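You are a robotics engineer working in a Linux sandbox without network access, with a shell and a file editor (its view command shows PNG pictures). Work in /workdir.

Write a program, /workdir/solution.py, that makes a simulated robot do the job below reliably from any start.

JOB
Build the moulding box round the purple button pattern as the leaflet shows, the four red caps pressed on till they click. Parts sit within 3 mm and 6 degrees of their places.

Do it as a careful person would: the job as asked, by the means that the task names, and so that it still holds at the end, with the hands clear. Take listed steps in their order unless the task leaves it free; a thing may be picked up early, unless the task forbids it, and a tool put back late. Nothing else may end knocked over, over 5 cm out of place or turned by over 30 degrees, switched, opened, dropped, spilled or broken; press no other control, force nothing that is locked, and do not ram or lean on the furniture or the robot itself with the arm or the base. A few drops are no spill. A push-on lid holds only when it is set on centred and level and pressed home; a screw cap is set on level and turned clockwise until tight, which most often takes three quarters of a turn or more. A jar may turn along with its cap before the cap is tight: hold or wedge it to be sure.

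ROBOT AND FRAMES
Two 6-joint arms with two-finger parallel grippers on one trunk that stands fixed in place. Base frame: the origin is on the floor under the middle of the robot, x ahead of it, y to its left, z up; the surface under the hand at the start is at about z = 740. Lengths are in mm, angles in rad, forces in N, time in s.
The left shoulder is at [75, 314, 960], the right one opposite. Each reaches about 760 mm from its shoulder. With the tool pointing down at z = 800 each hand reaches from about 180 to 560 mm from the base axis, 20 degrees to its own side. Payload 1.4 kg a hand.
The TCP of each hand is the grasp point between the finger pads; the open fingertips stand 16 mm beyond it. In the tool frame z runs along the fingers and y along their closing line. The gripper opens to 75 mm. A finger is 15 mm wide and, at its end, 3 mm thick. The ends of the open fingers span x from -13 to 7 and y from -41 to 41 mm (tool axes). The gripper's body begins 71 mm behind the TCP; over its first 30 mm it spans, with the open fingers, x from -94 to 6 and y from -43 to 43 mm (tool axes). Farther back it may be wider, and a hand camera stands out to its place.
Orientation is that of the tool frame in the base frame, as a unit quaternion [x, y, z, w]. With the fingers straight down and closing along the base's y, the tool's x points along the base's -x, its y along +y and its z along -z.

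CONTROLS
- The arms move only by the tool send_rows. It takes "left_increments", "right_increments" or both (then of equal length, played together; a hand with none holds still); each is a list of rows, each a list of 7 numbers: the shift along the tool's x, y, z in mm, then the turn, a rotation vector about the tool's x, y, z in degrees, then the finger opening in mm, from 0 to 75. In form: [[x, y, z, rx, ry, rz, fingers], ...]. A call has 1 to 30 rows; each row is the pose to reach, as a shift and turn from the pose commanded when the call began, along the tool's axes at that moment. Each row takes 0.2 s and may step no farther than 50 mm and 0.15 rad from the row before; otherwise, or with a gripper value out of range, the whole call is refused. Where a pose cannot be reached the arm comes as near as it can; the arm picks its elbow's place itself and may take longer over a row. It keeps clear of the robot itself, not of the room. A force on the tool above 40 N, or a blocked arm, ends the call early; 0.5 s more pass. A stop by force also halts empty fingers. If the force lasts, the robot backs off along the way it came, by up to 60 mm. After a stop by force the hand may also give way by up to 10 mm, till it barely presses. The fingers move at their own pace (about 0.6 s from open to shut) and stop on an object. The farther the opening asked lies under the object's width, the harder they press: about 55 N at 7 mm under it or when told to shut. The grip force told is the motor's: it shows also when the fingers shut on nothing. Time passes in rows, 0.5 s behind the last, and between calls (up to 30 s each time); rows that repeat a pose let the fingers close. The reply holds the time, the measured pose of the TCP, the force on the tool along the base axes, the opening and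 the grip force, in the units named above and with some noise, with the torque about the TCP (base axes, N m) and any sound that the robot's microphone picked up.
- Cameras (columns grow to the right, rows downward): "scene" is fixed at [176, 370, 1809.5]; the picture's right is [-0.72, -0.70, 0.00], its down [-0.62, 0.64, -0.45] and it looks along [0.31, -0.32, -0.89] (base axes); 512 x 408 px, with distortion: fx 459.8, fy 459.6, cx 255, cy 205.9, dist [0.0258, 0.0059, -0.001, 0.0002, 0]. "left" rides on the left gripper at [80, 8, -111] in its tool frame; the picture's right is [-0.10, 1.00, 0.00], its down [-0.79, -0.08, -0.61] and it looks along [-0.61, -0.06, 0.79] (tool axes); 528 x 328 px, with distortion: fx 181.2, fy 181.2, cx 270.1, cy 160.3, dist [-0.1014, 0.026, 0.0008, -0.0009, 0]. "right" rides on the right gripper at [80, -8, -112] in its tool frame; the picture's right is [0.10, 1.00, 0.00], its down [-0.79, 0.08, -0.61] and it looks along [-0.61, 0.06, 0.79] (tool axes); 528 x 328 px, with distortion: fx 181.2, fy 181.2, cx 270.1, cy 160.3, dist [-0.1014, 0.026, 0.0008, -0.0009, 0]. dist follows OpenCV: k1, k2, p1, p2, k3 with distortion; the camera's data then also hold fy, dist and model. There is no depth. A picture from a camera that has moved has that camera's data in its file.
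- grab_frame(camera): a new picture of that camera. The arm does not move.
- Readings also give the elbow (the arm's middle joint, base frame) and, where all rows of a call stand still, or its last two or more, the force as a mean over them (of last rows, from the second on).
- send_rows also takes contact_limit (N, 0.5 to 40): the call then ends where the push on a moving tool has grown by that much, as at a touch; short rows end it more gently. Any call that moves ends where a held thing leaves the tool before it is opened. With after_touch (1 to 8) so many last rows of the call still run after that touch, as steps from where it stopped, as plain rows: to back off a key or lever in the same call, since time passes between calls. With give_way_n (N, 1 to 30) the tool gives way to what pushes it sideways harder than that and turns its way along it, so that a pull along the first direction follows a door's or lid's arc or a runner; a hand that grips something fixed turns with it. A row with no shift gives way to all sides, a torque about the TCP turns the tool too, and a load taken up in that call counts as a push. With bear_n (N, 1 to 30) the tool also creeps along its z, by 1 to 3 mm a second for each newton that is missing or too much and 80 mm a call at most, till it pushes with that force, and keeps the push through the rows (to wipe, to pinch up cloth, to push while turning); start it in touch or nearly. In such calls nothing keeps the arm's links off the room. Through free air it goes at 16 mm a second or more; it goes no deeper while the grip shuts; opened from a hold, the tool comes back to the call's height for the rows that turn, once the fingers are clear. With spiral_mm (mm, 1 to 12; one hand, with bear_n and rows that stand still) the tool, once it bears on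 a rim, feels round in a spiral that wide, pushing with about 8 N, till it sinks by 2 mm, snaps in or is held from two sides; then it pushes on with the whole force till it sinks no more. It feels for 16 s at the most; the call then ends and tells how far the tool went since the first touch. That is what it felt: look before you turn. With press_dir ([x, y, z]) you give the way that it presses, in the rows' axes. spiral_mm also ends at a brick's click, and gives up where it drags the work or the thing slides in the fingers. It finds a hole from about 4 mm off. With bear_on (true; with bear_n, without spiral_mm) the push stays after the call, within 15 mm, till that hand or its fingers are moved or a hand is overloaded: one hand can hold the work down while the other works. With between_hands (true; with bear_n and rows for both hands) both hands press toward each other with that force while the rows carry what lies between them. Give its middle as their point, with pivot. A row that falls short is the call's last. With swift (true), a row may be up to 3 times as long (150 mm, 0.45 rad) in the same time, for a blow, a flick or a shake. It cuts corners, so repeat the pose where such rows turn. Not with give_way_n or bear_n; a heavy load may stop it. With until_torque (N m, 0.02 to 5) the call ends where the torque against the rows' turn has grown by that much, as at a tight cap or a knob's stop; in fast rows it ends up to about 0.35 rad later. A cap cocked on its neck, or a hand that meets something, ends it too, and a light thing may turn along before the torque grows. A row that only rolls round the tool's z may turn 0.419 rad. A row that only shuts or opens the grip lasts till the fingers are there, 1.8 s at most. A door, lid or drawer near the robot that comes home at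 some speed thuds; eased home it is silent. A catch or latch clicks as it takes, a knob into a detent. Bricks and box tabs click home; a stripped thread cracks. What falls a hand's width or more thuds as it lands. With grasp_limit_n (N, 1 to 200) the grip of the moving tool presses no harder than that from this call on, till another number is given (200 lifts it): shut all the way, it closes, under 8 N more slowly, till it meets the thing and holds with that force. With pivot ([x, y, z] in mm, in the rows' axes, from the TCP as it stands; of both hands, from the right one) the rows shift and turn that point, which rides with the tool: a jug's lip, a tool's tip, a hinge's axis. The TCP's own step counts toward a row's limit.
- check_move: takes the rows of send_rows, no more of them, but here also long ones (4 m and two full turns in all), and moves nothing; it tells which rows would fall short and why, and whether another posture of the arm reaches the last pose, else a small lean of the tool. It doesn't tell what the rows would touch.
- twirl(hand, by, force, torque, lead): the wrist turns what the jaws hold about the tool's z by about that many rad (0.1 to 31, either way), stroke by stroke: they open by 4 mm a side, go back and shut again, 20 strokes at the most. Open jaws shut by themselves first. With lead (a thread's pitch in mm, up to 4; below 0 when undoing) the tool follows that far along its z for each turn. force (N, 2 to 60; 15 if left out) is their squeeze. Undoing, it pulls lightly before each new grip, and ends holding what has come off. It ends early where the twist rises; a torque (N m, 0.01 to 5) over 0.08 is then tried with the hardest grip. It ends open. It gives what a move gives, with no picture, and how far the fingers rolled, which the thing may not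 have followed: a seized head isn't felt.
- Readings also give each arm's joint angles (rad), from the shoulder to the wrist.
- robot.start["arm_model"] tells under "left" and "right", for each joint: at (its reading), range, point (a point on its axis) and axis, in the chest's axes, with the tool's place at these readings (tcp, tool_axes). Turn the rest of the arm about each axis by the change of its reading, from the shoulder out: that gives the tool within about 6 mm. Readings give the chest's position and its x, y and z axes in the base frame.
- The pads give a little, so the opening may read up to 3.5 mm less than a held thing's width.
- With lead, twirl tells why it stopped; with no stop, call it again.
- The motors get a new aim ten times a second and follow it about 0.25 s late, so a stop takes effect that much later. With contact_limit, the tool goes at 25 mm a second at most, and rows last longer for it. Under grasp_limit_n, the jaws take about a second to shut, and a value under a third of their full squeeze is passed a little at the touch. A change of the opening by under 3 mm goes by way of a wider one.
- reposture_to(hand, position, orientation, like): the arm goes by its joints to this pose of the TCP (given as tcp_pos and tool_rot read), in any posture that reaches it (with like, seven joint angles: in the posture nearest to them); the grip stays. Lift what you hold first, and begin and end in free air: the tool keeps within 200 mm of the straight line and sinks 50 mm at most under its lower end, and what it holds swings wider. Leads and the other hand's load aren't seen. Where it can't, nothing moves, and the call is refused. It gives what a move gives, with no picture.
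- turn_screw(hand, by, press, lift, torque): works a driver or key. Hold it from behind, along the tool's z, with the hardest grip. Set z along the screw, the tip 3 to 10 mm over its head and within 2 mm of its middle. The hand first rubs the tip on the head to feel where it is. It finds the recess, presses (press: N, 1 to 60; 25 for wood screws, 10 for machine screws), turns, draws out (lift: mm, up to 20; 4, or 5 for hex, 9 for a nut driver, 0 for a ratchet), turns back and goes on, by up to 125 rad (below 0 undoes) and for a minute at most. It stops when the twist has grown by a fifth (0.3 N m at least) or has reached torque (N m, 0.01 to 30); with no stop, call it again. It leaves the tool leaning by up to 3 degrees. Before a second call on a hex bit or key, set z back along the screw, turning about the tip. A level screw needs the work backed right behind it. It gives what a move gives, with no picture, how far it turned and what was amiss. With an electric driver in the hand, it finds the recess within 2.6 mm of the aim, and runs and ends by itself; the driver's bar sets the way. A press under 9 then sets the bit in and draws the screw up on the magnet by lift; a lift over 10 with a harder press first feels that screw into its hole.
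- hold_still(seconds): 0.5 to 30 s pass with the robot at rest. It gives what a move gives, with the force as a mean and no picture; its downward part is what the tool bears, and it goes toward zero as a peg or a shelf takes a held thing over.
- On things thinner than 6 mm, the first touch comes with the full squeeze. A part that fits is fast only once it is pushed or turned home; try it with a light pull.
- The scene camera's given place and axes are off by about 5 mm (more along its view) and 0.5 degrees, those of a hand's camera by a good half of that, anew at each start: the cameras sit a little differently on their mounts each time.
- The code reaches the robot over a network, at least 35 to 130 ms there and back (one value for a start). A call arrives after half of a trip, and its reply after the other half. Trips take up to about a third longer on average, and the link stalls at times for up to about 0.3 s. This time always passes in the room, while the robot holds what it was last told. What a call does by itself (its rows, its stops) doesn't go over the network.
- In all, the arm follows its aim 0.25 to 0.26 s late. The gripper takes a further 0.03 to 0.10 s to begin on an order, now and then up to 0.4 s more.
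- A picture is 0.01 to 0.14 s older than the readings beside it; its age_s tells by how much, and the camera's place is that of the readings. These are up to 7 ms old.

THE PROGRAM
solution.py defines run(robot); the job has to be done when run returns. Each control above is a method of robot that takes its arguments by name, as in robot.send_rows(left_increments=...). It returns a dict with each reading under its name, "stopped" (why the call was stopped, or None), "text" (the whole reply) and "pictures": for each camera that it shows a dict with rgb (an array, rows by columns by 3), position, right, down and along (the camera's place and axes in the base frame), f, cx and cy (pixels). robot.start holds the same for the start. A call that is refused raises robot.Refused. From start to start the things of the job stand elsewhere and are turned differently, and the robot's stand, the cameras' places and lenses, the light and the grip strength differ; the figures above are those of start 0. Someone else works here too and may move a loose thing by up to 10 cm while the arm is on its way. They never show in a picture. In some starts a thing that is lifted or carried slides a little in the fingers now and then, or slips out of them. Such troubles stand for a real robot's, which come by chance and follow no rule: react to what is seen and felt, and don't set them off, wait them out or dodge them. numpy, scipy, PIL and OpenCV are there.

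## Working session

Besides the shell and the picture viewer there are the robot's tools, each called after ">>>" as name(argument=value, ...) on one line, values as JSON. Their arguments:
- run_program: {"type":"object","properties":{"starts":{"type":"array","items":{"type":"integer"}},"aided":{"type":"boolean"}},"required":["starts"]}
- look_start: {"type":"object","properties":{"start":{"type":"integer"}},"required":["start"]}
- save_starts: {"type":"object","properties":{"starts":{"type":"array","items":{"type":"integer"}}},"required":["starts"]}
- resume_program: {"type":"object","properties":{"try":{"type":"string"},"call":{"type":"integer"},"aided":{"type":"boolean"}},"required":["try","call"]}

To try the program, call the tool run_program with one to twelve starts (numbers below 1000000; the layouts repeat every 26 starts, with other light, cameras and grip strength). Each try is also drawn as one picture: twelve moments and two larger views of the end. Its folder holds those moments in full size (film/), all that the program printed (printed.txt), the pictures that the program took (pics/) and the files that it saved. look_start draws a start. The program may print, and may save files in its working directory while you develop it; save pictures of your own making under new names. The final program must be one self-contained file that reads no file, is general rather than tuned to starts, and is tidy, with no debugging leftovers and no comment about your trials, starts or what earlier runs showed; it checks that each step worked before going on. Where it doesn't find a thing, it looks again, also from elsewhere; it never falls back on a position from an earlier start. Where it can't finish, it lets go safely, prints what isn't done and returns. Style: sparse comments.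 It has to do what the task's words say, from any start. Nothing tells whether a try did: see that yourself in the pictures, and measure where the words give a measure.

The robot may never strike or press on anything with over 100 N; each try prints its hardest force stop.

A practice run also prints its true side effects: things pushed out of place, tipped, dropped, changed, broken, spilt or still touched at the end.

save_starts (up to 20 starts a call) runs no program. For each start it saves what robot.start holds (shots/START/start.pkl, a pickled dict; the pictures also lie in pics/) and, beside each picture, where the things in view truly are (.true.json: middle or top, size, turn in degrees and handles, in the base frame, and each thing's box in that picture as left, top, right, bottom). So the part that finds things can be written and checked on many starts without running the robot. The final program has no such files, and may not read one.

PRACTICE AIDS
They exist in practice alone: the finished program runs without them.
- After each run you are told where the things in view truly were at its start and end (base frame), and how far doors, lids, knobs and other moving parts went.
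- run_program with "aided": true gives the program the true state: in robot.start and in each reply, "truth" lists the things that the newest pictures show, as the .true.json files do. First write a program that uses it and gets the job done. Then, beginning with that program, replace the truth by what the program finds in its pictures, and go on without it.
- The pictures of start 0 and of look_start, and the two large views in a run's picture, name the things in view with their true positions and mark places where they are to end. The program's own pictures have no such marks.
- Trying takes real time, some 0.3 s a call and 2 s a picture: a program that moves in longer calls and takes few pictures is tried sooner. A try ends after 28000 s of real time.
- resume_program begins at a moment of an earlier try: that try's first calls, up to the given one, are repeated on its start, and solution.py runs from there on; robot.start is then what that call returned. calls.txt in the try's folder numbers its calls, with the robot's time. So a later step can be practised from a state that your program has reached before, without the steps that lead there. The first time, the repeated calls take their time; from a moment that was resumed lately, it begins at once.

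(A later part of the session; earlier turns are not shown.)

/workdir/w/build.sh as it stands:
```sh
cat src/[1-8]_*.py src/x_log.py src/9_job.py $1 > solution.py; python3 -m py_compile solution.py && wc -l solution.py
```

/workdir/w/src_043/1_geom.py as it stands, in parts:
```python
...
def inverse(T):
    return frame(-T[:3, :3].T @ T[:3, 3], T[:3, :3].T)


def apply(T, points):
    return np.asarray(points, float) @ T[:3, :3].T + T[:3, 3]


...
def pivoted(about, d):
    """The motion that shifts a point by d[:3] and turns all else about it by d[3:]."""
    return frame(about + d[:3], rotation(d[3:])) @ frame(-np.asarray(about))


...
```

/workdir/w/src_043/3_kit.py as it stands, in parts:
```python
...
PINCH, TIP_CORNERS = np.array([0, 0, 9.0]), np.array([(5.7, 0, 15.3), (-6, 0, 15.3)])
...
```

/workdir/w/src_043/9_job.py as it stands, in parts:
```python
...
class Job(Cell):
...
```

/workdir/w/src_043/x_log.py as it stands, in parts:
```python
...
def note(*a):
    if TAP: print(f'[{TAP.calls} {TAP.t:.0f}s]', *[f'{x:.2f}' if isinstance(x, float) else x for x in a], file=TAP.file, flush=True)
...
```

```bash
cd /workdir; cat src/8_plan.py
```

```text
# ---------------------------------------------------------------- planning

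BULK = np.array([(0, 0, 0), (-94, 0, -65), (95, 0, -100), (-41, -85, -166), (-41, 85, -166), (-125, 0, -166)], float)
CHEST = (885, 930), (183, 130)  # at two heights, how far ahead of the robot's middle the hand must stay


def rocked(tools, pivots, ways, slants=1.0):
    """Each tool pose raised, turned across and about its closing line and twisted, in each way: ways x poses."""
    closing = tools[..., :3, 1]
    rises, rolls, pitches, twists = (np.reshape(column, (-1,) + (1,) * closing.ndim) for column in np.transpose(ways))
    vectors = np.radians(rolls * slants * unit(np.cross(Z, closing)) + pitches * closing)
    R = Rotation.from_rotvec((twists * Z + 0 * closing).reshape(-1, 3), True) * Rotation.from_rotvec(vectors.reshape(-1, 3))
    R = R.as_matrix().reshape(vectors.shape + (3,))
    motions = np.zeros(vectors.shape[:-1] + (4, 4))
    motions[..., :3, :3], motions[..., 3, 3] = R, 1
    motions[..., :3, 3] = pivots - (R @ pivots[..., None])[..., 0] + rises * Z
    return motions @ tools


def reach_cost(arm, tools, rise, leniency=0.0, fussy=0.3, slope=0.45):
    """What speaks against these tool poses and those just above them; infinite out of reach."""
    cost = np.full(tools.shape[:-2], np.inf)
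    usable = (tools[..., 2, 2] < -0.3) & (np.abs(tools[..., 2, 1]) < slope)
    low = tools[usable]
    high = low.copy()
    high[:, 2, 3] += np.broadcast_to(rise, usable.shape)[usable]
    q = arm.rough_joints(low)
    slack = np.minimum(arm.kin.slack(q), arm.kin.slack(arm.rough_joints(high)) + 0.02) + leniency
    cost[usable] = np.where(slack > 0.08, (np.maximum(0.22 - slack, 0) / 0.07) ** 2, np.inf) + 3 * (1 + low[:, 2, 2])
    cost[usable] += fussy * (np.maximum(1.15 - q[:, 2], 0) / 0.25) ** 2
    bulk = placed(inverse(arm.calibration.stand) @ low, BULK)
    ahead = (bulk[..., 0] - np.interp(bulk[..., 2], *CHEST)).min(1)
    cost[usable] += np.where(ahead > 0, np.maximum(15 - ahead, 0) / 6, np.inf)
    for pose, penalty in arm.barred:
        near = np.linalg.norm(placed(low, BULK) - apply(pose, BULK), axis=-1).max(1) < 45
        cost[usable] += np.where(near, penalty, 0)
    return cost


def tightness(room):
    return np.where(room > 0, 2.5 * np.exp(-np.abs(room) / 1.5), np.inf)


def room_cost(arm, tools, opening, ground, leniency=0.0):
    hand, needed = hand_points(round(opening))
    rooms = []
    for some in np.array_split(tools, 1 + len(tools) // 100):
        points = placed(some, hand)
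        near_robot = (apply(inverse(arm.calibration.stand), points)[..., 0] < 130) & (points[..., 2] < 50)
        rooms.append((np.where(near_robot, -9, ground.clearance(points)) - needed).min(-1))
    return tightness(np.concatenate(rooms) + leniency)


def sight_line(arm):
    return PINCH + (arm.mount[:3, 3] - PINCH) * np.linspace(0.15, 0.75, 12)[:, None]


def sight_cost(arm, tools, ground):
    """What speaks against poses at which something stands between the camera and the fingertips."""
    return 3 * np.clip(1 - ground.clearance(placed(tools, sight_line(arm))).min(-1) / 8, 0, 1.5)


def cheapest(arm, tools, cost, openings, ground, leniency=0.0):
    """Of several tool poses for each grasp (ways x grasps), the best one that has room, and its cost."""
    tools, cost = tools.reshape(-1, len(openings), 4, 4), cost.reshape(-1, len(openings))
    finite = np.isfinite(cost)
    tried = finite & (cost.argsort(0).argsort(0) < 2000 // max(finite.any(0).sum(), 1) + 3)
    total = np.full(cost.shape, np.inf)
    for opening in np.unique(openings):
        some = tried & (openings == opening)
        total[some] = cost[some] + room_cost(arm, tools[some], opening, ground, leniency)
    total[tried] += sight_cost(arm, tools[tried], ground)
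    return tools[total.argmin(0), np.arange(len(openings))], total.min(0)


def takings(arm, part, choice, ground, twists=(0,)):
    """For each grasp, the tool pose that takes the part where it lies, and the cost.

    With a twist the jaws, wide open, stand across the part at that angle and turn it as they shut.
    """
    kind, (grasps, widths, costs, slants) = part.kind, choice
    tools = (part.pose @ kind.spins[:None if kind.round else 1])[:, None] @ grasps
    ways = np.array(list(itertools.product([0], [0] if kind.round else np.linspace(-1, 1, 9), [0], twists)))
    tools = rocked(tools, tools[..., :3, :3] @ PINCH + tools[..., :3, 3], ways, slants[:, None])
    shares, twisted = np.abs(ways.T[[1, 3], :, None, None])
    aslant = (shares * slants) ** 2 * 3 / np.maximum(slants, 8) ** 2 + shares * slants / 8 + twisted / 15
    cost = reach_cost(arm, tools, 25, part.leniency / 100) + aslant + 4 * tools[..., 2, 1] ** 2 + costs
    if any(twists):
        cost[..., np.abs(grasps[:, 0, 1]) > 0.5] = np.inf
        return cheapest(arm, tools, cost, 0 * widths + 75, Ground([part.body()], ground), part.leniency / 2)
    return cheapest(arm, tools, cost, widths + 7, ground, part.leniency)


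def seatings(arm, kind, seat, grasps, widths, ground, leniency=0.0):
    """For each grasp, the tool pose at which the part is let go in its seat, and the cost."""
    ways, costs = kind.lets * [1.0, 1, 1, 0], kind.lets[:, 3, None, None]
    ways[:, 0] += np.abs(kind.points[:, 1]).max() * np.sin(np.radians(np.hypot(ways[:, 1], ways[:, 2])))
    tools = rocked((seat @ kind.spins)[:, None] @ grasps, seat[:3, 3], ways)
    cost = reach_cost(arm, tools, (kind.entry + 5 - kind.lets[:, 0])[:, None, None], leniency / 30, 1.0)
    too_flat = (np.maximum(tools[..., 2, 2] + 0.62, 0) / 0.06) ** 2
    return cheapest(arm, tools, 1.5 * cost + costs + too_flat, widths + 4, ground, leniency)


def set_downs(kind, ground, stands):
    """Poses in which a part can be left to wait, their costs, and for each the poses that it then counts as."""
    spots = np.array(list(itertools.product(range(-170, 101, 15), range(-340, 341, 15), [0])))
    around = np.array([turn(Z, a) @ X * r for a in range(0, 360, 12) for r in np.linspace(0, kind.radius + 12, 9)])
    near, far = (ground.height.ravel()[ground.cells(spots[:, None] + around * s)] for s in (1, 1 + 45 / kind.radius))
    taken = (np.abs(near) > 0.5).mean(1)
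    free, crowding, chosen = taken == taken.min(), (far > 10).mean(1) + 20 * taken, []
    for spacing, i in itertools.product((55, 20), np.argsort(crowding + RNG.random(len(spots)) / 50)):
        if free[i] and len(chosen) < 20 and all(norm(spots[i] - spots[k]) > spacing for k in chosen):
            chosen.append(i)
    flat = Ground([Body(Shape([box((-99, 99), (-99, 99), (TABLE, 0), "board")]))])
    rests = [(np.eye(4), {"pin": 4, "short wall": 6, "notched wall": 6}.get(kind.name, 0), 0)]
    if kind.round:
        lying = angle(settled(kind, frame(R=turn(Y, -90)) @ frame(-kind.middle), flat)[:3, 2], Z)
        tilts = [(-lying, 2, 1)] + [(-14, 1.5, 0), (14, 1.5, 0)] * (kind.name != "pin")
        tilts += [(-lying - 12, 6, 1)] * (kind.name == "cap" and not stands)
        rests += [(dropped(kind, frame(R=turn(Y, tilt)), flat), cost, ends_as) for tilt, cost, ends_as in tilts]
    elif kind.name in RACKS or not stands:
        for axis, tilt in itertools.product([X] if kind.name in RACKS else [X, Y], (-90, 90)):
            rests.append((dropped(kind, frame(R=turn(axis, tilt)) @ frame(-kind.middle), flat), 9, len(rests)))
    options = []
    for i in chosen:
        first = len(options)
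        for (pose, cost, ends_as), k in itertools.product(rests, range(24)):
            alike = first + 24 * ends_as + (np.arange(24) if kind.round and ends_as == 0 else np.full(24, k))
            options.append((frame(spots[i], turn(Z, 15 * k)) @ pose, cost + 6 * crowding[i], alike))
    for (x, half), y, yaw in itertools.product(RAILS, range(-90, 91, 15), (-90, 90)) if kind.name in RACKS else ():
        pose, overlap = frame((x, RACK_Y + y, 0), turn(Z, yaw)), half + kind.points[:, 0].max() - abs(y)
        if overlap > 20 and ground.lift(apply(pose, kind.points * [1.1, 0, 1])) < 0.5:
            options.append((pose, abs(y) / 60, np.full(24, len(options))))
    return tuple(map(np.array, zip(*options)))


def clear_of(kind, pose, points):
    return (kind.shape.clearance(apply(inverse(pose), points), 9) > 7).all()


def meetings(arm):
    """Tool poses, high over the near side of the bench, in which an arm can hold a part out to the other."""
    inward = -1 if arm.side == "left" else 1
    choices = itertools.product((390, 450), range(0, 121, 20), range(15, 61, 15), range(-180, 180, 15))
    return arm.calibration.stand @ np.array([frame((x, 0, 950), tool_down(inward * azimuth, lean, roll))
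                                             for x, azimuth, lean, roll in choices])


def hands_apart(tools, openings, other_opening):
    """The room between a hand at the origin and others, while each comes in or draws back along its fingers."""
    shape = Shape(finger_solids(other_opening) + [PALM] + WRIST.solids)
    rooms = []
    for tool, opening in zip(tools, openings):
        points = apply(tool, hand_points(round(opening))[0][::3])
        rooms.append(shape.clearance(np.vstack([points, points - 30 * tool[:3, 2], points + 30 * Z]), 20).min())
    return np.array(rooms)


class Route:
    """The cheapest way to bring a part to its seat, with set-downs for a new grasp or the other arm if need be.

    With no seat, any set-down that keeps clear of the given points will do. With regrasp, a set-down comes first.
    A fallen part that one hand can't stand up is passed to the other in the air.
    """

    HOP, DEAR = 6.0, 20.0

    def __init__(self, arms, part, ground, seat=None, keep_clear=np.zeros((0, 3)), regrasp=False):
        self.arms, self.part, self.kind, self.ground = arms, part, part.kind, ground
        self.seat, self.keep_clear, self.grasps = seat, keep_clear, self.kind.grasps
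        self.regrasp = regrasp or self.kind.name == "pattern" and not part.upright
        self.astray = part.fell or over_base(part.middle) or not (part.upright or self.kind.round)
        if self.astray:
            spare = self.kind.spare_grasps
            costs = np.min([takings(arm, part, spare, ground)[1] for arm in arms], axis=0)
            some = np.argsort(costs + 4 * RNG.random(len(costs)))[:min(np.isfinite(costs).sum(), 150)]
            self.grasps = Grasps(*(np.concatenate([usual, more[some]]) for usual, more in zip(self.grasps, spare)))
        grasps, widths = self.grasps[:2]
        self.direct = np.array([np.inf * widths if seat is None else seatings(arm, self.kind, seat, grasps, widths, ground)[1]
                                for arm in arms])

    def stops(self):
        """The set-down poses, the cost of going on from each, and the cost of going on with each arm and grasp."""
        kind, (grasps, widths, grip_costs, _) = self.kind, self.grasps
        poses, base, alike = set_downs(kind, self.ground, self.part.upright)
        table = np.full((len(self.arms), len(poses), len(grasps)), np.inf, np.float32)
        hands = [hand_points(round(width + 7)) for width in widths]
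        for up in np.unique(poses[:, 2].round(3), axis=0):
            floor = tightness(np.array([(points @ (up @ g)[:3] + up @ g[:, 3] - needed).min()
                                        for g, (points, needed) in zip(grasps, hands)]))
            rows, columns = np.flatnonzero((poses[:, 2].round(3) == up).all(1)), np.flatnonzero(np.isfinite(floor))
            for (k, arm), some in itertools.product(enumerate(self.arms), np.array_split(rows, 8)):
                table[k][np.ix_(some, columns)] = reach_cost(arm, poses[some, None] @ grasps[columns], 25) + floor[columns]
        if self.seat is None:
            onward = np.where([clear_of(kind, pose, self.keep_clear) for pose in poses], base, np.inf)
            return poses, onward, (table + onward[:, None]).min(1)
        via = np.inf
        for _ in range(3):
            onward = (table + (np.minimum(self.direct, via) + grip_costs)[:, None]).min((0, 2))[alike].min(1) + base + self.HOP
            via = (table + onward[:, None]).min(1)
        return poses, onward, via if self.regrasp else np.minimum(self.direct, via)

    def first_grasp(self, ground=None):
        """(cost, arm, tool pose, index of the grasp) with which to begin."""
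        ground = ground or self.ground
        tools, costs = map(np.array, zip(*[takings(arm, self.part, self.grasps, ground) for arm in self.arms]))
        if (self.kind.name == "bridge" or self.part.fell and not self.kind.round) and (costs + self.direct).min() > 5:
            for k, arm in enumerate(self.arms):
                others, twisted = takings(arm, self.part, self.grasps, ground, (-40, -20, 20, 40))
                tools[k][twisted < costs[k]], costs[k] = others[twisted < costs[k]], np.minimum(costs[k], twisted)
        total = costs + self.direct
        if self.regrasp or total.min() > costs.min() + self.HOP + 2:
            total = costs + self.stops[2]
        cheap = np.argsort(costs, None)[:30:4] if self.astray and not self.kind.round else np.zeros(0, int)
        for k, grasp in zip(*np.unravel_index(cheap, costs.shape)):
            if costs[k, grasp] + self.DEAR < total.min():
                passed = self.handover(self.arms[k], *(column[grasp] for column in self.grasps[:2]))[0]
                total[k, grasp] = min(total[k, grasp], costs[k, grasp] + passed)
        k, grasp = np.unravel_index(total.argmin(), total.shape)
        return total[k, grasp], self.arms[k], tools[k, grasp], grasp

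    def release(self, arm, grasp, width):
        """(cost, tool pose, whether that is the seat) for the part as it is held."""
        best = (np.inf, self.part.pose @ grasp, False)
        if self.seat is not None and not self.regrasp:
            tools, costs = seatings(arm, self.kind, self.seat, grasp[None], np.array([width]), self.ground, 1.0)
            best = (costs[0], tools[0], True) if np.isfinite(costs[0]) else best
        if best[0] > self.HOP + 4:
            poses, onward, _ = self.stops
            spins = heading(grasp[:3, 1]) + np.array([-90, 90]) if self.kind.round else [0]
            tools = np.concatenate([poses @ frame(R=turn(Z, -spin)) @ grasp for spin in spins])
            cost = reach_cost(arm, tools, 25, 0.03) + np.tile(onward, len(spins))
            some = np.argsort(cost)[:300]
            cost = cost[some] + room_cost(arm, tools[some], width + 7, self.ground, 1.0)
            if cost.min() < best[0] - 2:
                best = (cost.min(), tools[some[cost.argmin()]], False)
        return best

    def handover(self, giver, grasp, width):
        """(cost, the giver's tool pose, the other arm's grasp, its width) for passing on the part as it is held."""
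        k, (grasps, widths, grip_costs, _) = int(giver is self.arms[0]), self.grasps
        others, onward = inverse(grasp) @ grasps, self.stops[2][k] + 2 * grip_costs
        usable = np.flatnonzero(np.isfinite(onward) & (others[:, 2, 2] < 0.55))
        room = hands_apart(others[usable], widths[usable] + 20, width + 12)
        usable, room = usable[room > 5], room[room > 5]
        tools = meetings(giver)
        cost = reach_cost(giver, tools, 0, slope=1)
        tools, cost = tools[cost < 5], cost[cost < 5]
        if not len(usable) or not len(tools):
            return np.inf, None, None, None
        takers = tools[:, None] @ others[usable]
        facing = np.sign(apply(self.arms[k].calibration.stand, self.arms[k].kin.base)[1] - tools[0, 1, 3])
        cost = cost[:, None] + reach_cost(self.arms[k], takers, 0, slope=1) + onward[usable] + (20 - room) / 5
        cost[(takers[..., 1, 2] * facing > -0.15) | (tools[:, None, 1, 2] * facing < 0.15)] = np.inf
        i, j = np.unravel_index(cost.argmin(), cost.shape)
        return cost[i, j] + 2 * self.HOP, tools[i], grasps[usable[j]], widths[usable[j]]


def next_route(arms, bench, parts, seat):
    """The route to take next: that of a part astray on the base, of one for the seat, or of another that is in its way."""
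    for part in bench.standing():
        if part.seat is None and over_base(part.middle):
            route = Route(arms, part, bench.ground(part), seat if part in parts else None, regrasp=True)
            if np.isfinite(route.first_grasp()[0]):
                return route
    options = []
    for part in parts:
        route = Route(arms, part, bench.ground(part), seat)
        options.append((route.first_grasp()[0], len(options), route))
    for _, _, route in options[:] if min(options)[0] > 9 else ():
        part = route.part
        near = [p for p in bench.standing(part) if p.seat is None and norm(p.middle - part.middle) < 130 + p.kind.radius]
        near = sorted(near, key=lambda p: norm(p.middle - part.middle) - p.kind.radius)[:4]
        for group in [*itertools.combinations(near, 1), *itertools.combinations(near[:3], 2)]:
            if Route.HOP * len(group) + 2 > min(options)[0]:
                break
            cost, arm, tool, grasp = route.first_grasp(bench.ground(part, *group))
            cost += Route.HOP * len(group)
            if cost < min(options)[0]:
                hand = apply(tool, np.vstack([hand_points(round(route.grasps.widths[grasp] + 10))[0], sight_line(arm)]))
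                if not any(clear_of(other.kind, other.pose, hand) for other in group):
                    asides = [Route(arms, other, bench.ground(other), None, hand) for other in group]
                    costs = [aside.first_grasp()[0] for aside in asides]
                    options.append((cost + sum(costs) / 2, len(options), asides[np.argmin(costs)]))
    return min(options)[2] if np.isfinite(min(options)[0]) else None


def shoved(part, point, step, ground):
    """The poses that a part goes through as a fingertip pushes it step by step, until it runs into something."""
    kind, poses = part.kind, [part.pose]
    limit = max(ground.lift(apply(part.pose, kind.points)), 0) + 3
    for at in point + np.arange(12)[:, None] * step:
        lever = np.cross(Z, at - apply(poses[-1], kind.middle))
        spin = lever @ step / (lever @ lever + 0.3 * kind.radius ** 2)
        moved = [pivoted(at, np.r_[step, turned * Z]) @ poses[-1] for turned in (spin, 0)]
        moved = [pose for pose in moved if ground.lift(apply(pose, kind.points)) < limit]
        if not moved or angle(moved[0][:3, 0], part.pose[:3, 0]) > 45:
            break
        if (np.abs(apply(moved[0], kind.middle)) > np.maximum(np.abs(part.middle), (170, 340, 999))).any():
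            break
        poses.append(moved[0])
    return poses


def stroke(arm, part, point, step, count, ground):
    """(cost, tool poses) for the shut fingers to come up to a point of the part and go on by so many steps at most."""
    hand, around = hand_points(0)[0], Ground([part.body()], ground)
    level = max(ground.height.ravel()[ground.cells(point - step * np.linspace(0, 2.5, 9)[:, None])].max() + 1.5, point[2] - 7)
    outward = heading(point - apply(arm.calibration.stand, arm.kin.base))
    choices = itertools.product((-30, 0, 30), range(0, 61, 10), range(-90, 91, 45))
    tools = np.array([frame(point, tool_down(outward + off, lean, roll)) for off, lean, roll in choices])
    tools = tools @ frame(-TIP_CORNERS.mean(0))
    tools[:, 2, 3] += level - placed(tools, hand)[..., 2].min(1)
    tools = np.array([frame(k * step) for k in range(-2, count + 1)])[:, None] @ tools
    cost = reach_cost(arm, tools, 25, 0.03)
    cost[np.isfinite(cost)] += room_cost(arm, tools[np.isfinite(cost)], 0, ground, 0.5)
    cost[0] += room_cost(arm, tools[0], 0, around, 0.5)
    cost = np.maximum.accumulate(cost)
    length = np.isfinite(cost).any(1).sum()
    if length < 4 or level > around.height.ravel()[around.cells(point + step / 3)] - 2.5:
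        return np.inf, []
    return cost[length - 1].min(), tools[:length, cost[length - 1].argmin()]


def best_shove(arms, part, ground):
    """(arm, tool poses, the part's likely pose) for pushing a part to where it can be grasped; None if it can't be pushed."""
    kind, points, options = part.kind, apply(part.pose, part.kind.points), []
    few = Grasps(*(column[::3] for column in kind.grasps))
    for degrees, share in itertools.product(range(0, 360, 45), [0.5] if kind.round else np.linspace(0.1, 0.9, 5)):
        way, across, _ = turn(Z, heading(part.pose[:3, 0]) + degrees).T
        line = (points @ across).min() + share * np.ptp(points @ across)
        point = points[np.argmin(points @ way + 2 * np.abs(points @ across - line))]
        poses = shoved(part, point, 8 * way, ground)
        cost, k, tools = min((cost, k, tools) for k, arm in enumerate(arms)
                             for cost, tools in [stroke(arm, part, point, 8 * way, len(poses) - 1, ground)])
        if np.isfinite(cost):
            after = Part(kind, settled(kind, poses[len(tools) - 3], ground))
            cost += min(20, *(takings(arm, after, few, ground, twists)[1].min() for arm in arms for twists in ([0], [-35, 35])))
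            options.append((cost + after.middle[0] / 15 - len(tools) / 3 + 4 * RNG.random(), len(options),
                            arms[k], tools, after.pose))
    return min(options)[2:] if options else None
```

```bash
cd /workdir; cat > w/d7.py <<'EOF'

_fetch, _fill, FAKE = Job.fetch, Job.fill, {}
def _fill2(self, name, seat):
    if 'rng' not in FAKE:
        FAKE['rng'] = np.random.default_rng(int(self.robot.start['pictures']['left']['rgb'].sum()) + SALT)
    FAKE['on'] = COUNTS.get(name, 0)
    if name in SKIP: return
    return _fill(self, name, seat)
def _fetch2(self, route):
    arm = _fetch(self, route)
    if arm and FAKE.get('on') and arm.held.kind.name in COUNTS:
        FAKE['on'] -= 1; rng = FAKE['rng']
        tool = arm.tool()
        dz, pitch = rng.uniform(4, 10), rng.uniform(-9, 9) * (rng.random() < 0.6)
        note('TOSS fake', arm.held.kind.name, dz, pitch)
        up = Z - tool[:3, 1] * tool[2, 1]
        M = pivoted(apply(tool, PINCH), np.r_[dz * up, math.radians(pitch) * tool[:3, 1]])
        arm.in_hand = arm.anchor = inverse(tool) @ M @ tool @ arm.in_hand
    return arm
Job.fetch, Job.fill, Job.inspect = _fetch2, _fill2, lambda self: None
BUDGET, SALT, COUNTS, SKIP = 1400, 7, {'short wall': 1}, ('pattern', 'cone', 'cap', 'pin', 'bridge')
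EOF
sh w/build.sh w/d7.py
```

```text
2610 solution.py
```

>>> run_program(starts=[286,290,295,298,301,309], aided=true)

```text
start 286: the program ran to its end; ended at 476 s after 412 calls; force stops 0; side effects: none; picture: runs/045_start286/film.png
truly, at the start (base frame, mm): purple button pattern middle [369.0, 282.0, 758.0], turned 179.0 degrees; green locating cone middle [517.0, 275.0, 759.0], turned -149.0 degrees; notched mould wall middle [545.0, 275.0, 773.0], turned -90.0 degrees; short mould wall middle [425.0, 275.0, 773.0], turned -90.0 degrees; green locating cone middle [322.0, 135.0, 759.0], turned -106.0 degrees; notched mould wall middle [605.0, 275.0, 773.0], turned -90.0 degrees; short mould wall middle [485.0, 275.0, 773.0], turned -90.0 degrees; grey sprue bridge middle [370.0, -242.0, 759.0], turned -23.0 degrees; yellow sprue pin middle [521.0, -179.0, 784.0], turned -17.0 degrees; red post cap middle [569.0, -320.0, 756.0], turned -137.0 degrees; red post cap middle [323.0, 30.0, 756.0], turned -59.0 degrees; red post cap middle [605.0, -122.0, 756.0], turned -31.0 degrees; red post cap middle [351.0, -27.0, 756.0], turned -139.0 degrees
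truly, at the end (base frame, mm): purple button pattern middle [369.0, 282.0, 758.0], turned 179.0 degrees; green locating cone middle [517.0, 275.0, 759.0], turned -149.0 degrees; notched mould wall middle [568.0, 30.0, 793.0], turned -90.0 degrees; short mould wall middle [516.0, -37.0, 793.0], turned 180.0 degrees; green locating cone middle [322.0, 135.0, 759.0], turned -106.0 degrees; notched mould wall middle [464.0, 31.0, 793.0], turned -90.0 degrees; short mould wall middle [516.0, 98.0, 793.0], turned -180.0 degrees; grey sprue bridge middle [370.0, -242.0, 759.0], turned -23.0 degrees; yellow sprue pin middle [521.0, -179.0, 784.0], turned -17.0 degrees; red post cap middle [569.0, -320.0, 756.0], turned -137.0 degrees; red post cap middle [323.0, 30.0, 756.0], turned -59.0 degrees; red post cap middle [605.0, -122.0, 756.0], turned -31.0 degrees; red post cap middle [351.0, -27.0, 756.0], turned -140.0 degrees
Not done: pattern, cone, cone, cap, cap, cap, cap, bridge, pin
cpu 39 calls 412

start 290: the program ran to its end; ended at 333 s after 264 calls; force stops 0; side effects: none; picture: runs/045_start290/film.png
truly, at the start (base frame, mm): purple button pattern middle [415.0, -20.0, 758.0], turned -90.0 degrees; green locating cone middle [691.0, 267.0, 759.0], turned -113.0 degrees; notched mould wall middle [595.0, 225.0, 773.0], turned -90.0 degrees; short mould wall middle [475.0, 225.0, 773.0], turned -90.0 degrees; green locating cone middle [423.0, -285.0, 759.0], turned -65.0 degrees; notched mould wall middle [655.0, 225.0, 773.0], turned -90.0 degrees; short mould wall middle [535.0, 225.0, 773.0], turned -90.0 degrees; grey sprue bridge middle [570.0, -308.0, 759.0], turned 111.0 degrees; yellow sprue pin middle [349.0,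 -53.0, 775.0], turned 152.0 degrees; red post cap middle [706.0, -289.0, 756.0], turned 170.0 degrees; red post cap middle [677.0, -369.0, 756.0], turned -56.0 degrees; red post cap middle [404.0, -198.0, 756.0], turned 138.0 degrees; red post cap middle [427.0, -143.0, 756.0], turned 140.0 degrees; slotted mould base middle [565.0, -20.0, 786.0], turned -90.0 degrees; mould work board middle [630.0, -20.0, 757.0], turned -90.0 degrees
truly, at the end (base frame, mm): purple button pattern middle [415.0, -20.0, 758.0], turned -90.0 degrees; green locating cone middle [691.0, 267.0, 759.0], turned -113.0 degrees; notched mould wall middle [617.0, -20.0, 793.0], turned -90.0 degrees; short mould wall middle [565.0, -88.0, 793.0], turned 0.0 degrees; green locating cone middle [423.0, -285.0, 759.0], turned -65.0 degrees; notched mould wall middle [513.0, -21.0, 793.0], turned -90.0 degrees; short mould wall middle [565.0, 48.0, 793.0], turned 0.0 degrees; grey sprue bridge middle [570.0, -308.0, 759.0], turned 111.0 degrees; yellow sprue pin middle [349.0, -53.0, 775.0], turned 152.0 degrees; red post cap middle [706.0, -289.0, 756.0], turned 170.0 degrees; red post cap middle [677.0, -369.0, 756.0], turned -56.0 degrees; red post cap middle [404.0, -198.0, 756.0], turned 138.0 degrees; red post cap middle [427.0, -143.0, 756.0], turned 140.0 degrees
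Not done: pattern, cone, cone, cap, cap, cap, cap, bridge, pin
cpu 34 calls 264

start 295: the program ran to its end; ended at 1252 s after 1123 calls; force stops 0; side effects: none; picture: runs/045_start295/film.png
truly, at the start (base frame, mm): purple button pattern middle [411.0, -294.0, 758.0], turned 154.0 degrees; green locating cone middle [580.0, 125.0, 759.0], turned 144.0 degrees; notched mould wall middle [595.0, 225.0, 773.0], turned -90.0 degrees; short mould wall middle [475.0, 225.0, 773.0], turned -90.0 degrees; green locating cone middle [462.0, -356.0, 759.0], turned 2.0 degrees; notched mould wall middle [655.0, 225.0, 773.0], turned -90.0 degrees; short mould wall middle [535.0, 225.0, 773.0], turned -90.0 degrees; grey sprue bridge middle [658.0, -356.0, 756.0], turned -175.0 degrees; yellow sprue pin middle [651.0, -191.0, 784.0], turned -64.0 degrees; red post cap middle [570.0, -252.0, 756.0], turned -55.0 degrees; red post cap middle [509.0, -382.0, 756.0], turned 144.0 degrees; red post cap middle [561.0, -201.0, 756.0], turned 161.0 degrees; red post cap middle [575.0, -353.0, 756.0], turned 169.0 degrees
truly, at the end (base frame, mm): purple button pattern middle [411.0, -294.0, 758.0], turned 154.0 degrees; green locating cone middle [580.0, 125.0, 759.0], turned 144.0 degrees; notched mould wall middle [618.0, -20.0, 793.0], turned -90.0 degrees; short mould wall middle [565.0, -88.0, 793.0], turned 0.0 degrees; green locating cone middle [462.0, -356.0, 759.0], turned 2.0 degrees; notched mould wall middle [514.0, -20.0, 793.0], turned -90.0 degrees; short mould wall middle [565.0, 48.0, 793.0], turned 0.0 degrees; grey sprue bridge middle [658.0, -357.0, 756.0], turned -174.0 degrees; yellow sprue pin middle [651.0, -191.0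, 784.0], turned -64.0 degrees; red post cap middle [570.0, -252.0, 756.0], turned -55.0 degrees; red post cap middle [509.0, -382.0, 756.0], turned 144.0 degrees; red post cap middle [561.0, -201.0, 756.0], turned 161.0 degrees; red post cap middle [575.0, -353.0, 756.0], turned 169.0 degrees
Not done: pattern, cone, cone, cap, cap, cap, cap, bridge, pin
cpu 82 calls 1123

start 298: the program ran to its end; ended at 315 s after 248 calls; force stops 0; side effects: none; picture: runs/045_start298/film.png
truly, at the start (base frame, mm): purple button pattern middle [407.0, 87.0, 758.0], turned 61.0 degrees; green locating cone middle [453.0, -59.0, 759.0], turned -56.0 degrees; notched mould wall middle [595.0, 325.0, 773.0], turned -90.0 degrees; short mould wall middle [475.0, 325.0, 773.0], turned -90.0 degrees; green locating cone middle [480.0, -187.0, 759.0], turned -169.0 degrees; notched mould wall middle [655.0, 325.0, 773.0], turned -90.0 degrees; short mould wall middle [535.0, 325.0, 773.0], turned -90.0 degrees; grey sprue bridge middle [696.0, -244.0, 757.0], turned 7.0 degrees; yellow sprue pin middle [374.0, -144.0, 757.0], turned -75.0 degrees; red post cap middle [376.0, -59.0, 756.0], turned -70.0 degrees; red post cap middle [582.0, -324.0, 747.0], turned -51.0 degrees; red post cap middle [663.0, -74.0, 756.0], turned -104.0 degrees; red post cap middle [556.0, -226.0, 756.0], turned 72.0 degrees; slotted mould base middle [565.0, 80.0, 786.0], turned -90.0 degrees; mould work board middle [630.0, 80.0, 757.0], turned -90.0 degrees
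truly, at the end (base frame, mm): purple button pattern middle [407.0, 87.0, 758.0], turned 61.0 degrees; green locating cone middle [453.0, -59.0, 759.0], turned -56.0 degrees; notched mould wall middle [617.0, 79.0, 793.0], turned -90.0 degrees; short mould wall middle [566.0, 11.0, 793.0], turned 0.0 degrees; green locating cone middle [480.0, -187.0, 759.0], turned -169.0 degrees; notched mould wall middle [513.0, 80.0, 793.0], turned -90.0 degrees; short mould wall middle [565.0, 147.0, 814.0], turned -180.0 degrees; grey sprue bridge middle [696.0, -244.0, 757.0], turned 7.0 degrees; yellow sprue pin middle [374.0, -144.0, 757.0], turned -75.0 degrees; red post cap middle [376.0, -59.0, 756.0], turned -70.0 degrees; red post cap middle [582.0, -324.0, 747.0], turned -51.0 degrees; red post cap middle [663.0, -74.0, 756.0], turned -104.0 degrees; red post cap middle [556.0, -226.0, 756.0], turned 72.0 degrees
Not done: pattern, cone, cone, cap, cap, cap, cap, bridge, pin
cpu 27 calls 248

start 301: the program ran to its end; ended at 889 s after 668 calls; force stops 0; side effects: none; picture: runs/045_start301/film.png
truly, at the start (base frame, mm): purple button pattern middle [286.0, 188.0, 758.0], turned -63.0 degrees; green locating cone middle [313.0, 39.0, 759.0], turned 147.0 degrees; notched mould wall middle [495.0, 275.0, 773.0], turned -90.0 degrees; short mould wall middle [375.0, 275.0, 773.0], turned -90.0 degrees; green locating cone middle [407.0, 165.0, 759.0], turned -157.0 degrees; notched mould wall middle [555.0, 275.0, 773.0], turned -90.0 degrees; short mould wall middle [435.0, 275.0, 773.0], turned -90.0 degrees; grey sprue bridge middle [295.0, -83.0, 759.0], turned 155.0 degrees; yellow sprue pin middle [520.0, -291.0, 784.0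], turned -96.0 degrees; red post cap middle [413.0, -116.0, 756.0], turned -172.0 degrees; red post cap middle [468.0, -286.0, 756.0], turned 177.0 degrees; red post cap middle [441.0, -234.0, 756.0], turned 18.0 degrees; red post cap middle [481.0, -346.0, 753.0], turned -22.0 degrees
truly, at the end (base frame, mm): purple button pattern middle [287.0, 188.0, 758.0], turned -63.0 degrees; green locating cone middle [313.0, 39.0, 759.0], turned 147.0 degrees; notched mould wall middle [518.0, 30.0, 793.0], turned 90.0 degrees; short mould wall middle [466.0, -38.0, 793.0], turned 0.0 degrees; green locating cone middle [408.0, 165.0, 759.0], turned -157.0 degrees; notched mould wall middle [414.0, 30.0, 793.0], turned 90.0 degrees; short mould wall middle [466.0, 98.0, 793.0], turned 180.0 degrees; grey sprue bridge middle [295.0, -83.0, 759.0], turned 155.0 degrees; yellow sprue pin middle [520.0, -291.0, 784.0], turned -97.0 degrees; red post cap middle [413.0, -116.0, 756.0], turned -172.0 degrees; red post cap middle [468.0, -286.0, 756.0], turned 177.0 degrees; red post cap middle [441.0, -234.0, 756.0], turned 18.0 degrees; red post cap middle [481.0, -346.0, 753.0], turned -20.0 degrees
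Not done: pattern, cone, cone, cap, cap, cap, cap, bridge, pin
cpu 51 calls 668

start 309: the program ran to its end; ended at 1267 s after 1085 calls; force stops 0; side effects: none; picture: runs/045_start309/film.png
truly, at the start (base frame, mm): purple button pattern middle [385.0, -32.0, 758.0], turned -135.0 degrees; green locating cone middle [505.0, 219.0, 759.0], turned 126.0 degrees; notched mould wall middle [595.0, 225.0, 773.0], turned -90.0 degrees; short mould wall middle [475.0, 225.0, 773.0], turned -90.0 degrees; green locating cone middle [577.0, -152.0, 759.0], turned -17.0 degrees; notched mould wall middle [655.0, 225.0, 773.0], turned -90.0 degrees; short mould wall middle [535.0, 225.0, 773.0], turned -90.0 degrees; grey sprue bridge middle [501.0, -313.0, 759.0], turned -106.0 degrees; yellow sprue pin middle [451.0, -151.0, 784.0], turned -178.0 degrees; red post cap middle [559.0, -194.0, 756.0], turned -102.0 degrees; red post cap middle [608.0, -380.0, 756.0], turned 91.0 degrees; red post cap middle [463.0, -203.0, 756.0], turned 2.0 degrees; red post cap middle [415.0, -423.0, 747.0], turned -53.0 degrees
truly, at the end (base frame, mm): purple button pattern middle [385.0, -32.0, 758.0], turned -135.0 degrees; green locating cone middle [505.0, 219.0, 759.0], turned 126.0 degrees; notched mould wall middle [617.0, -20.0, 793.0], turned -90.0 degrees; short mould wall middle [565.0, 48.0, 793.0], turned 180.0 degrees; green locating cone middle [577.0, -152.0, 759.0], turned -18.0 degrees; notched mould wall middle [514.0, -20.0, 793.0], turned -90.0 degrees; short mould wall middle [566.0, -88.0, 793.0], turned 0.0 degrees; grey sprue bridge middle [501.0, -313.0, 759.0], turned -106.0 degrees; yellow sprue pin middle [451.0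, -151.0, 784.0], turned -178.0 degrees; red post cap middle [559.0, -194.0, 756.0], turned -102.0 degrees; red post cap middle [608.0, -380.0, 756.0], turned 92.0 degrees; red post cap middle [463.0, -203.0, 756.0], turned 2.0 degrees; red post cap middle [415.0, -423.0, 747.0], turned -53.0 degrees
Not done: pattern, cone, cone, cap, cap, cap, cap, bridge, pin
cpu 70 calls 1085
```

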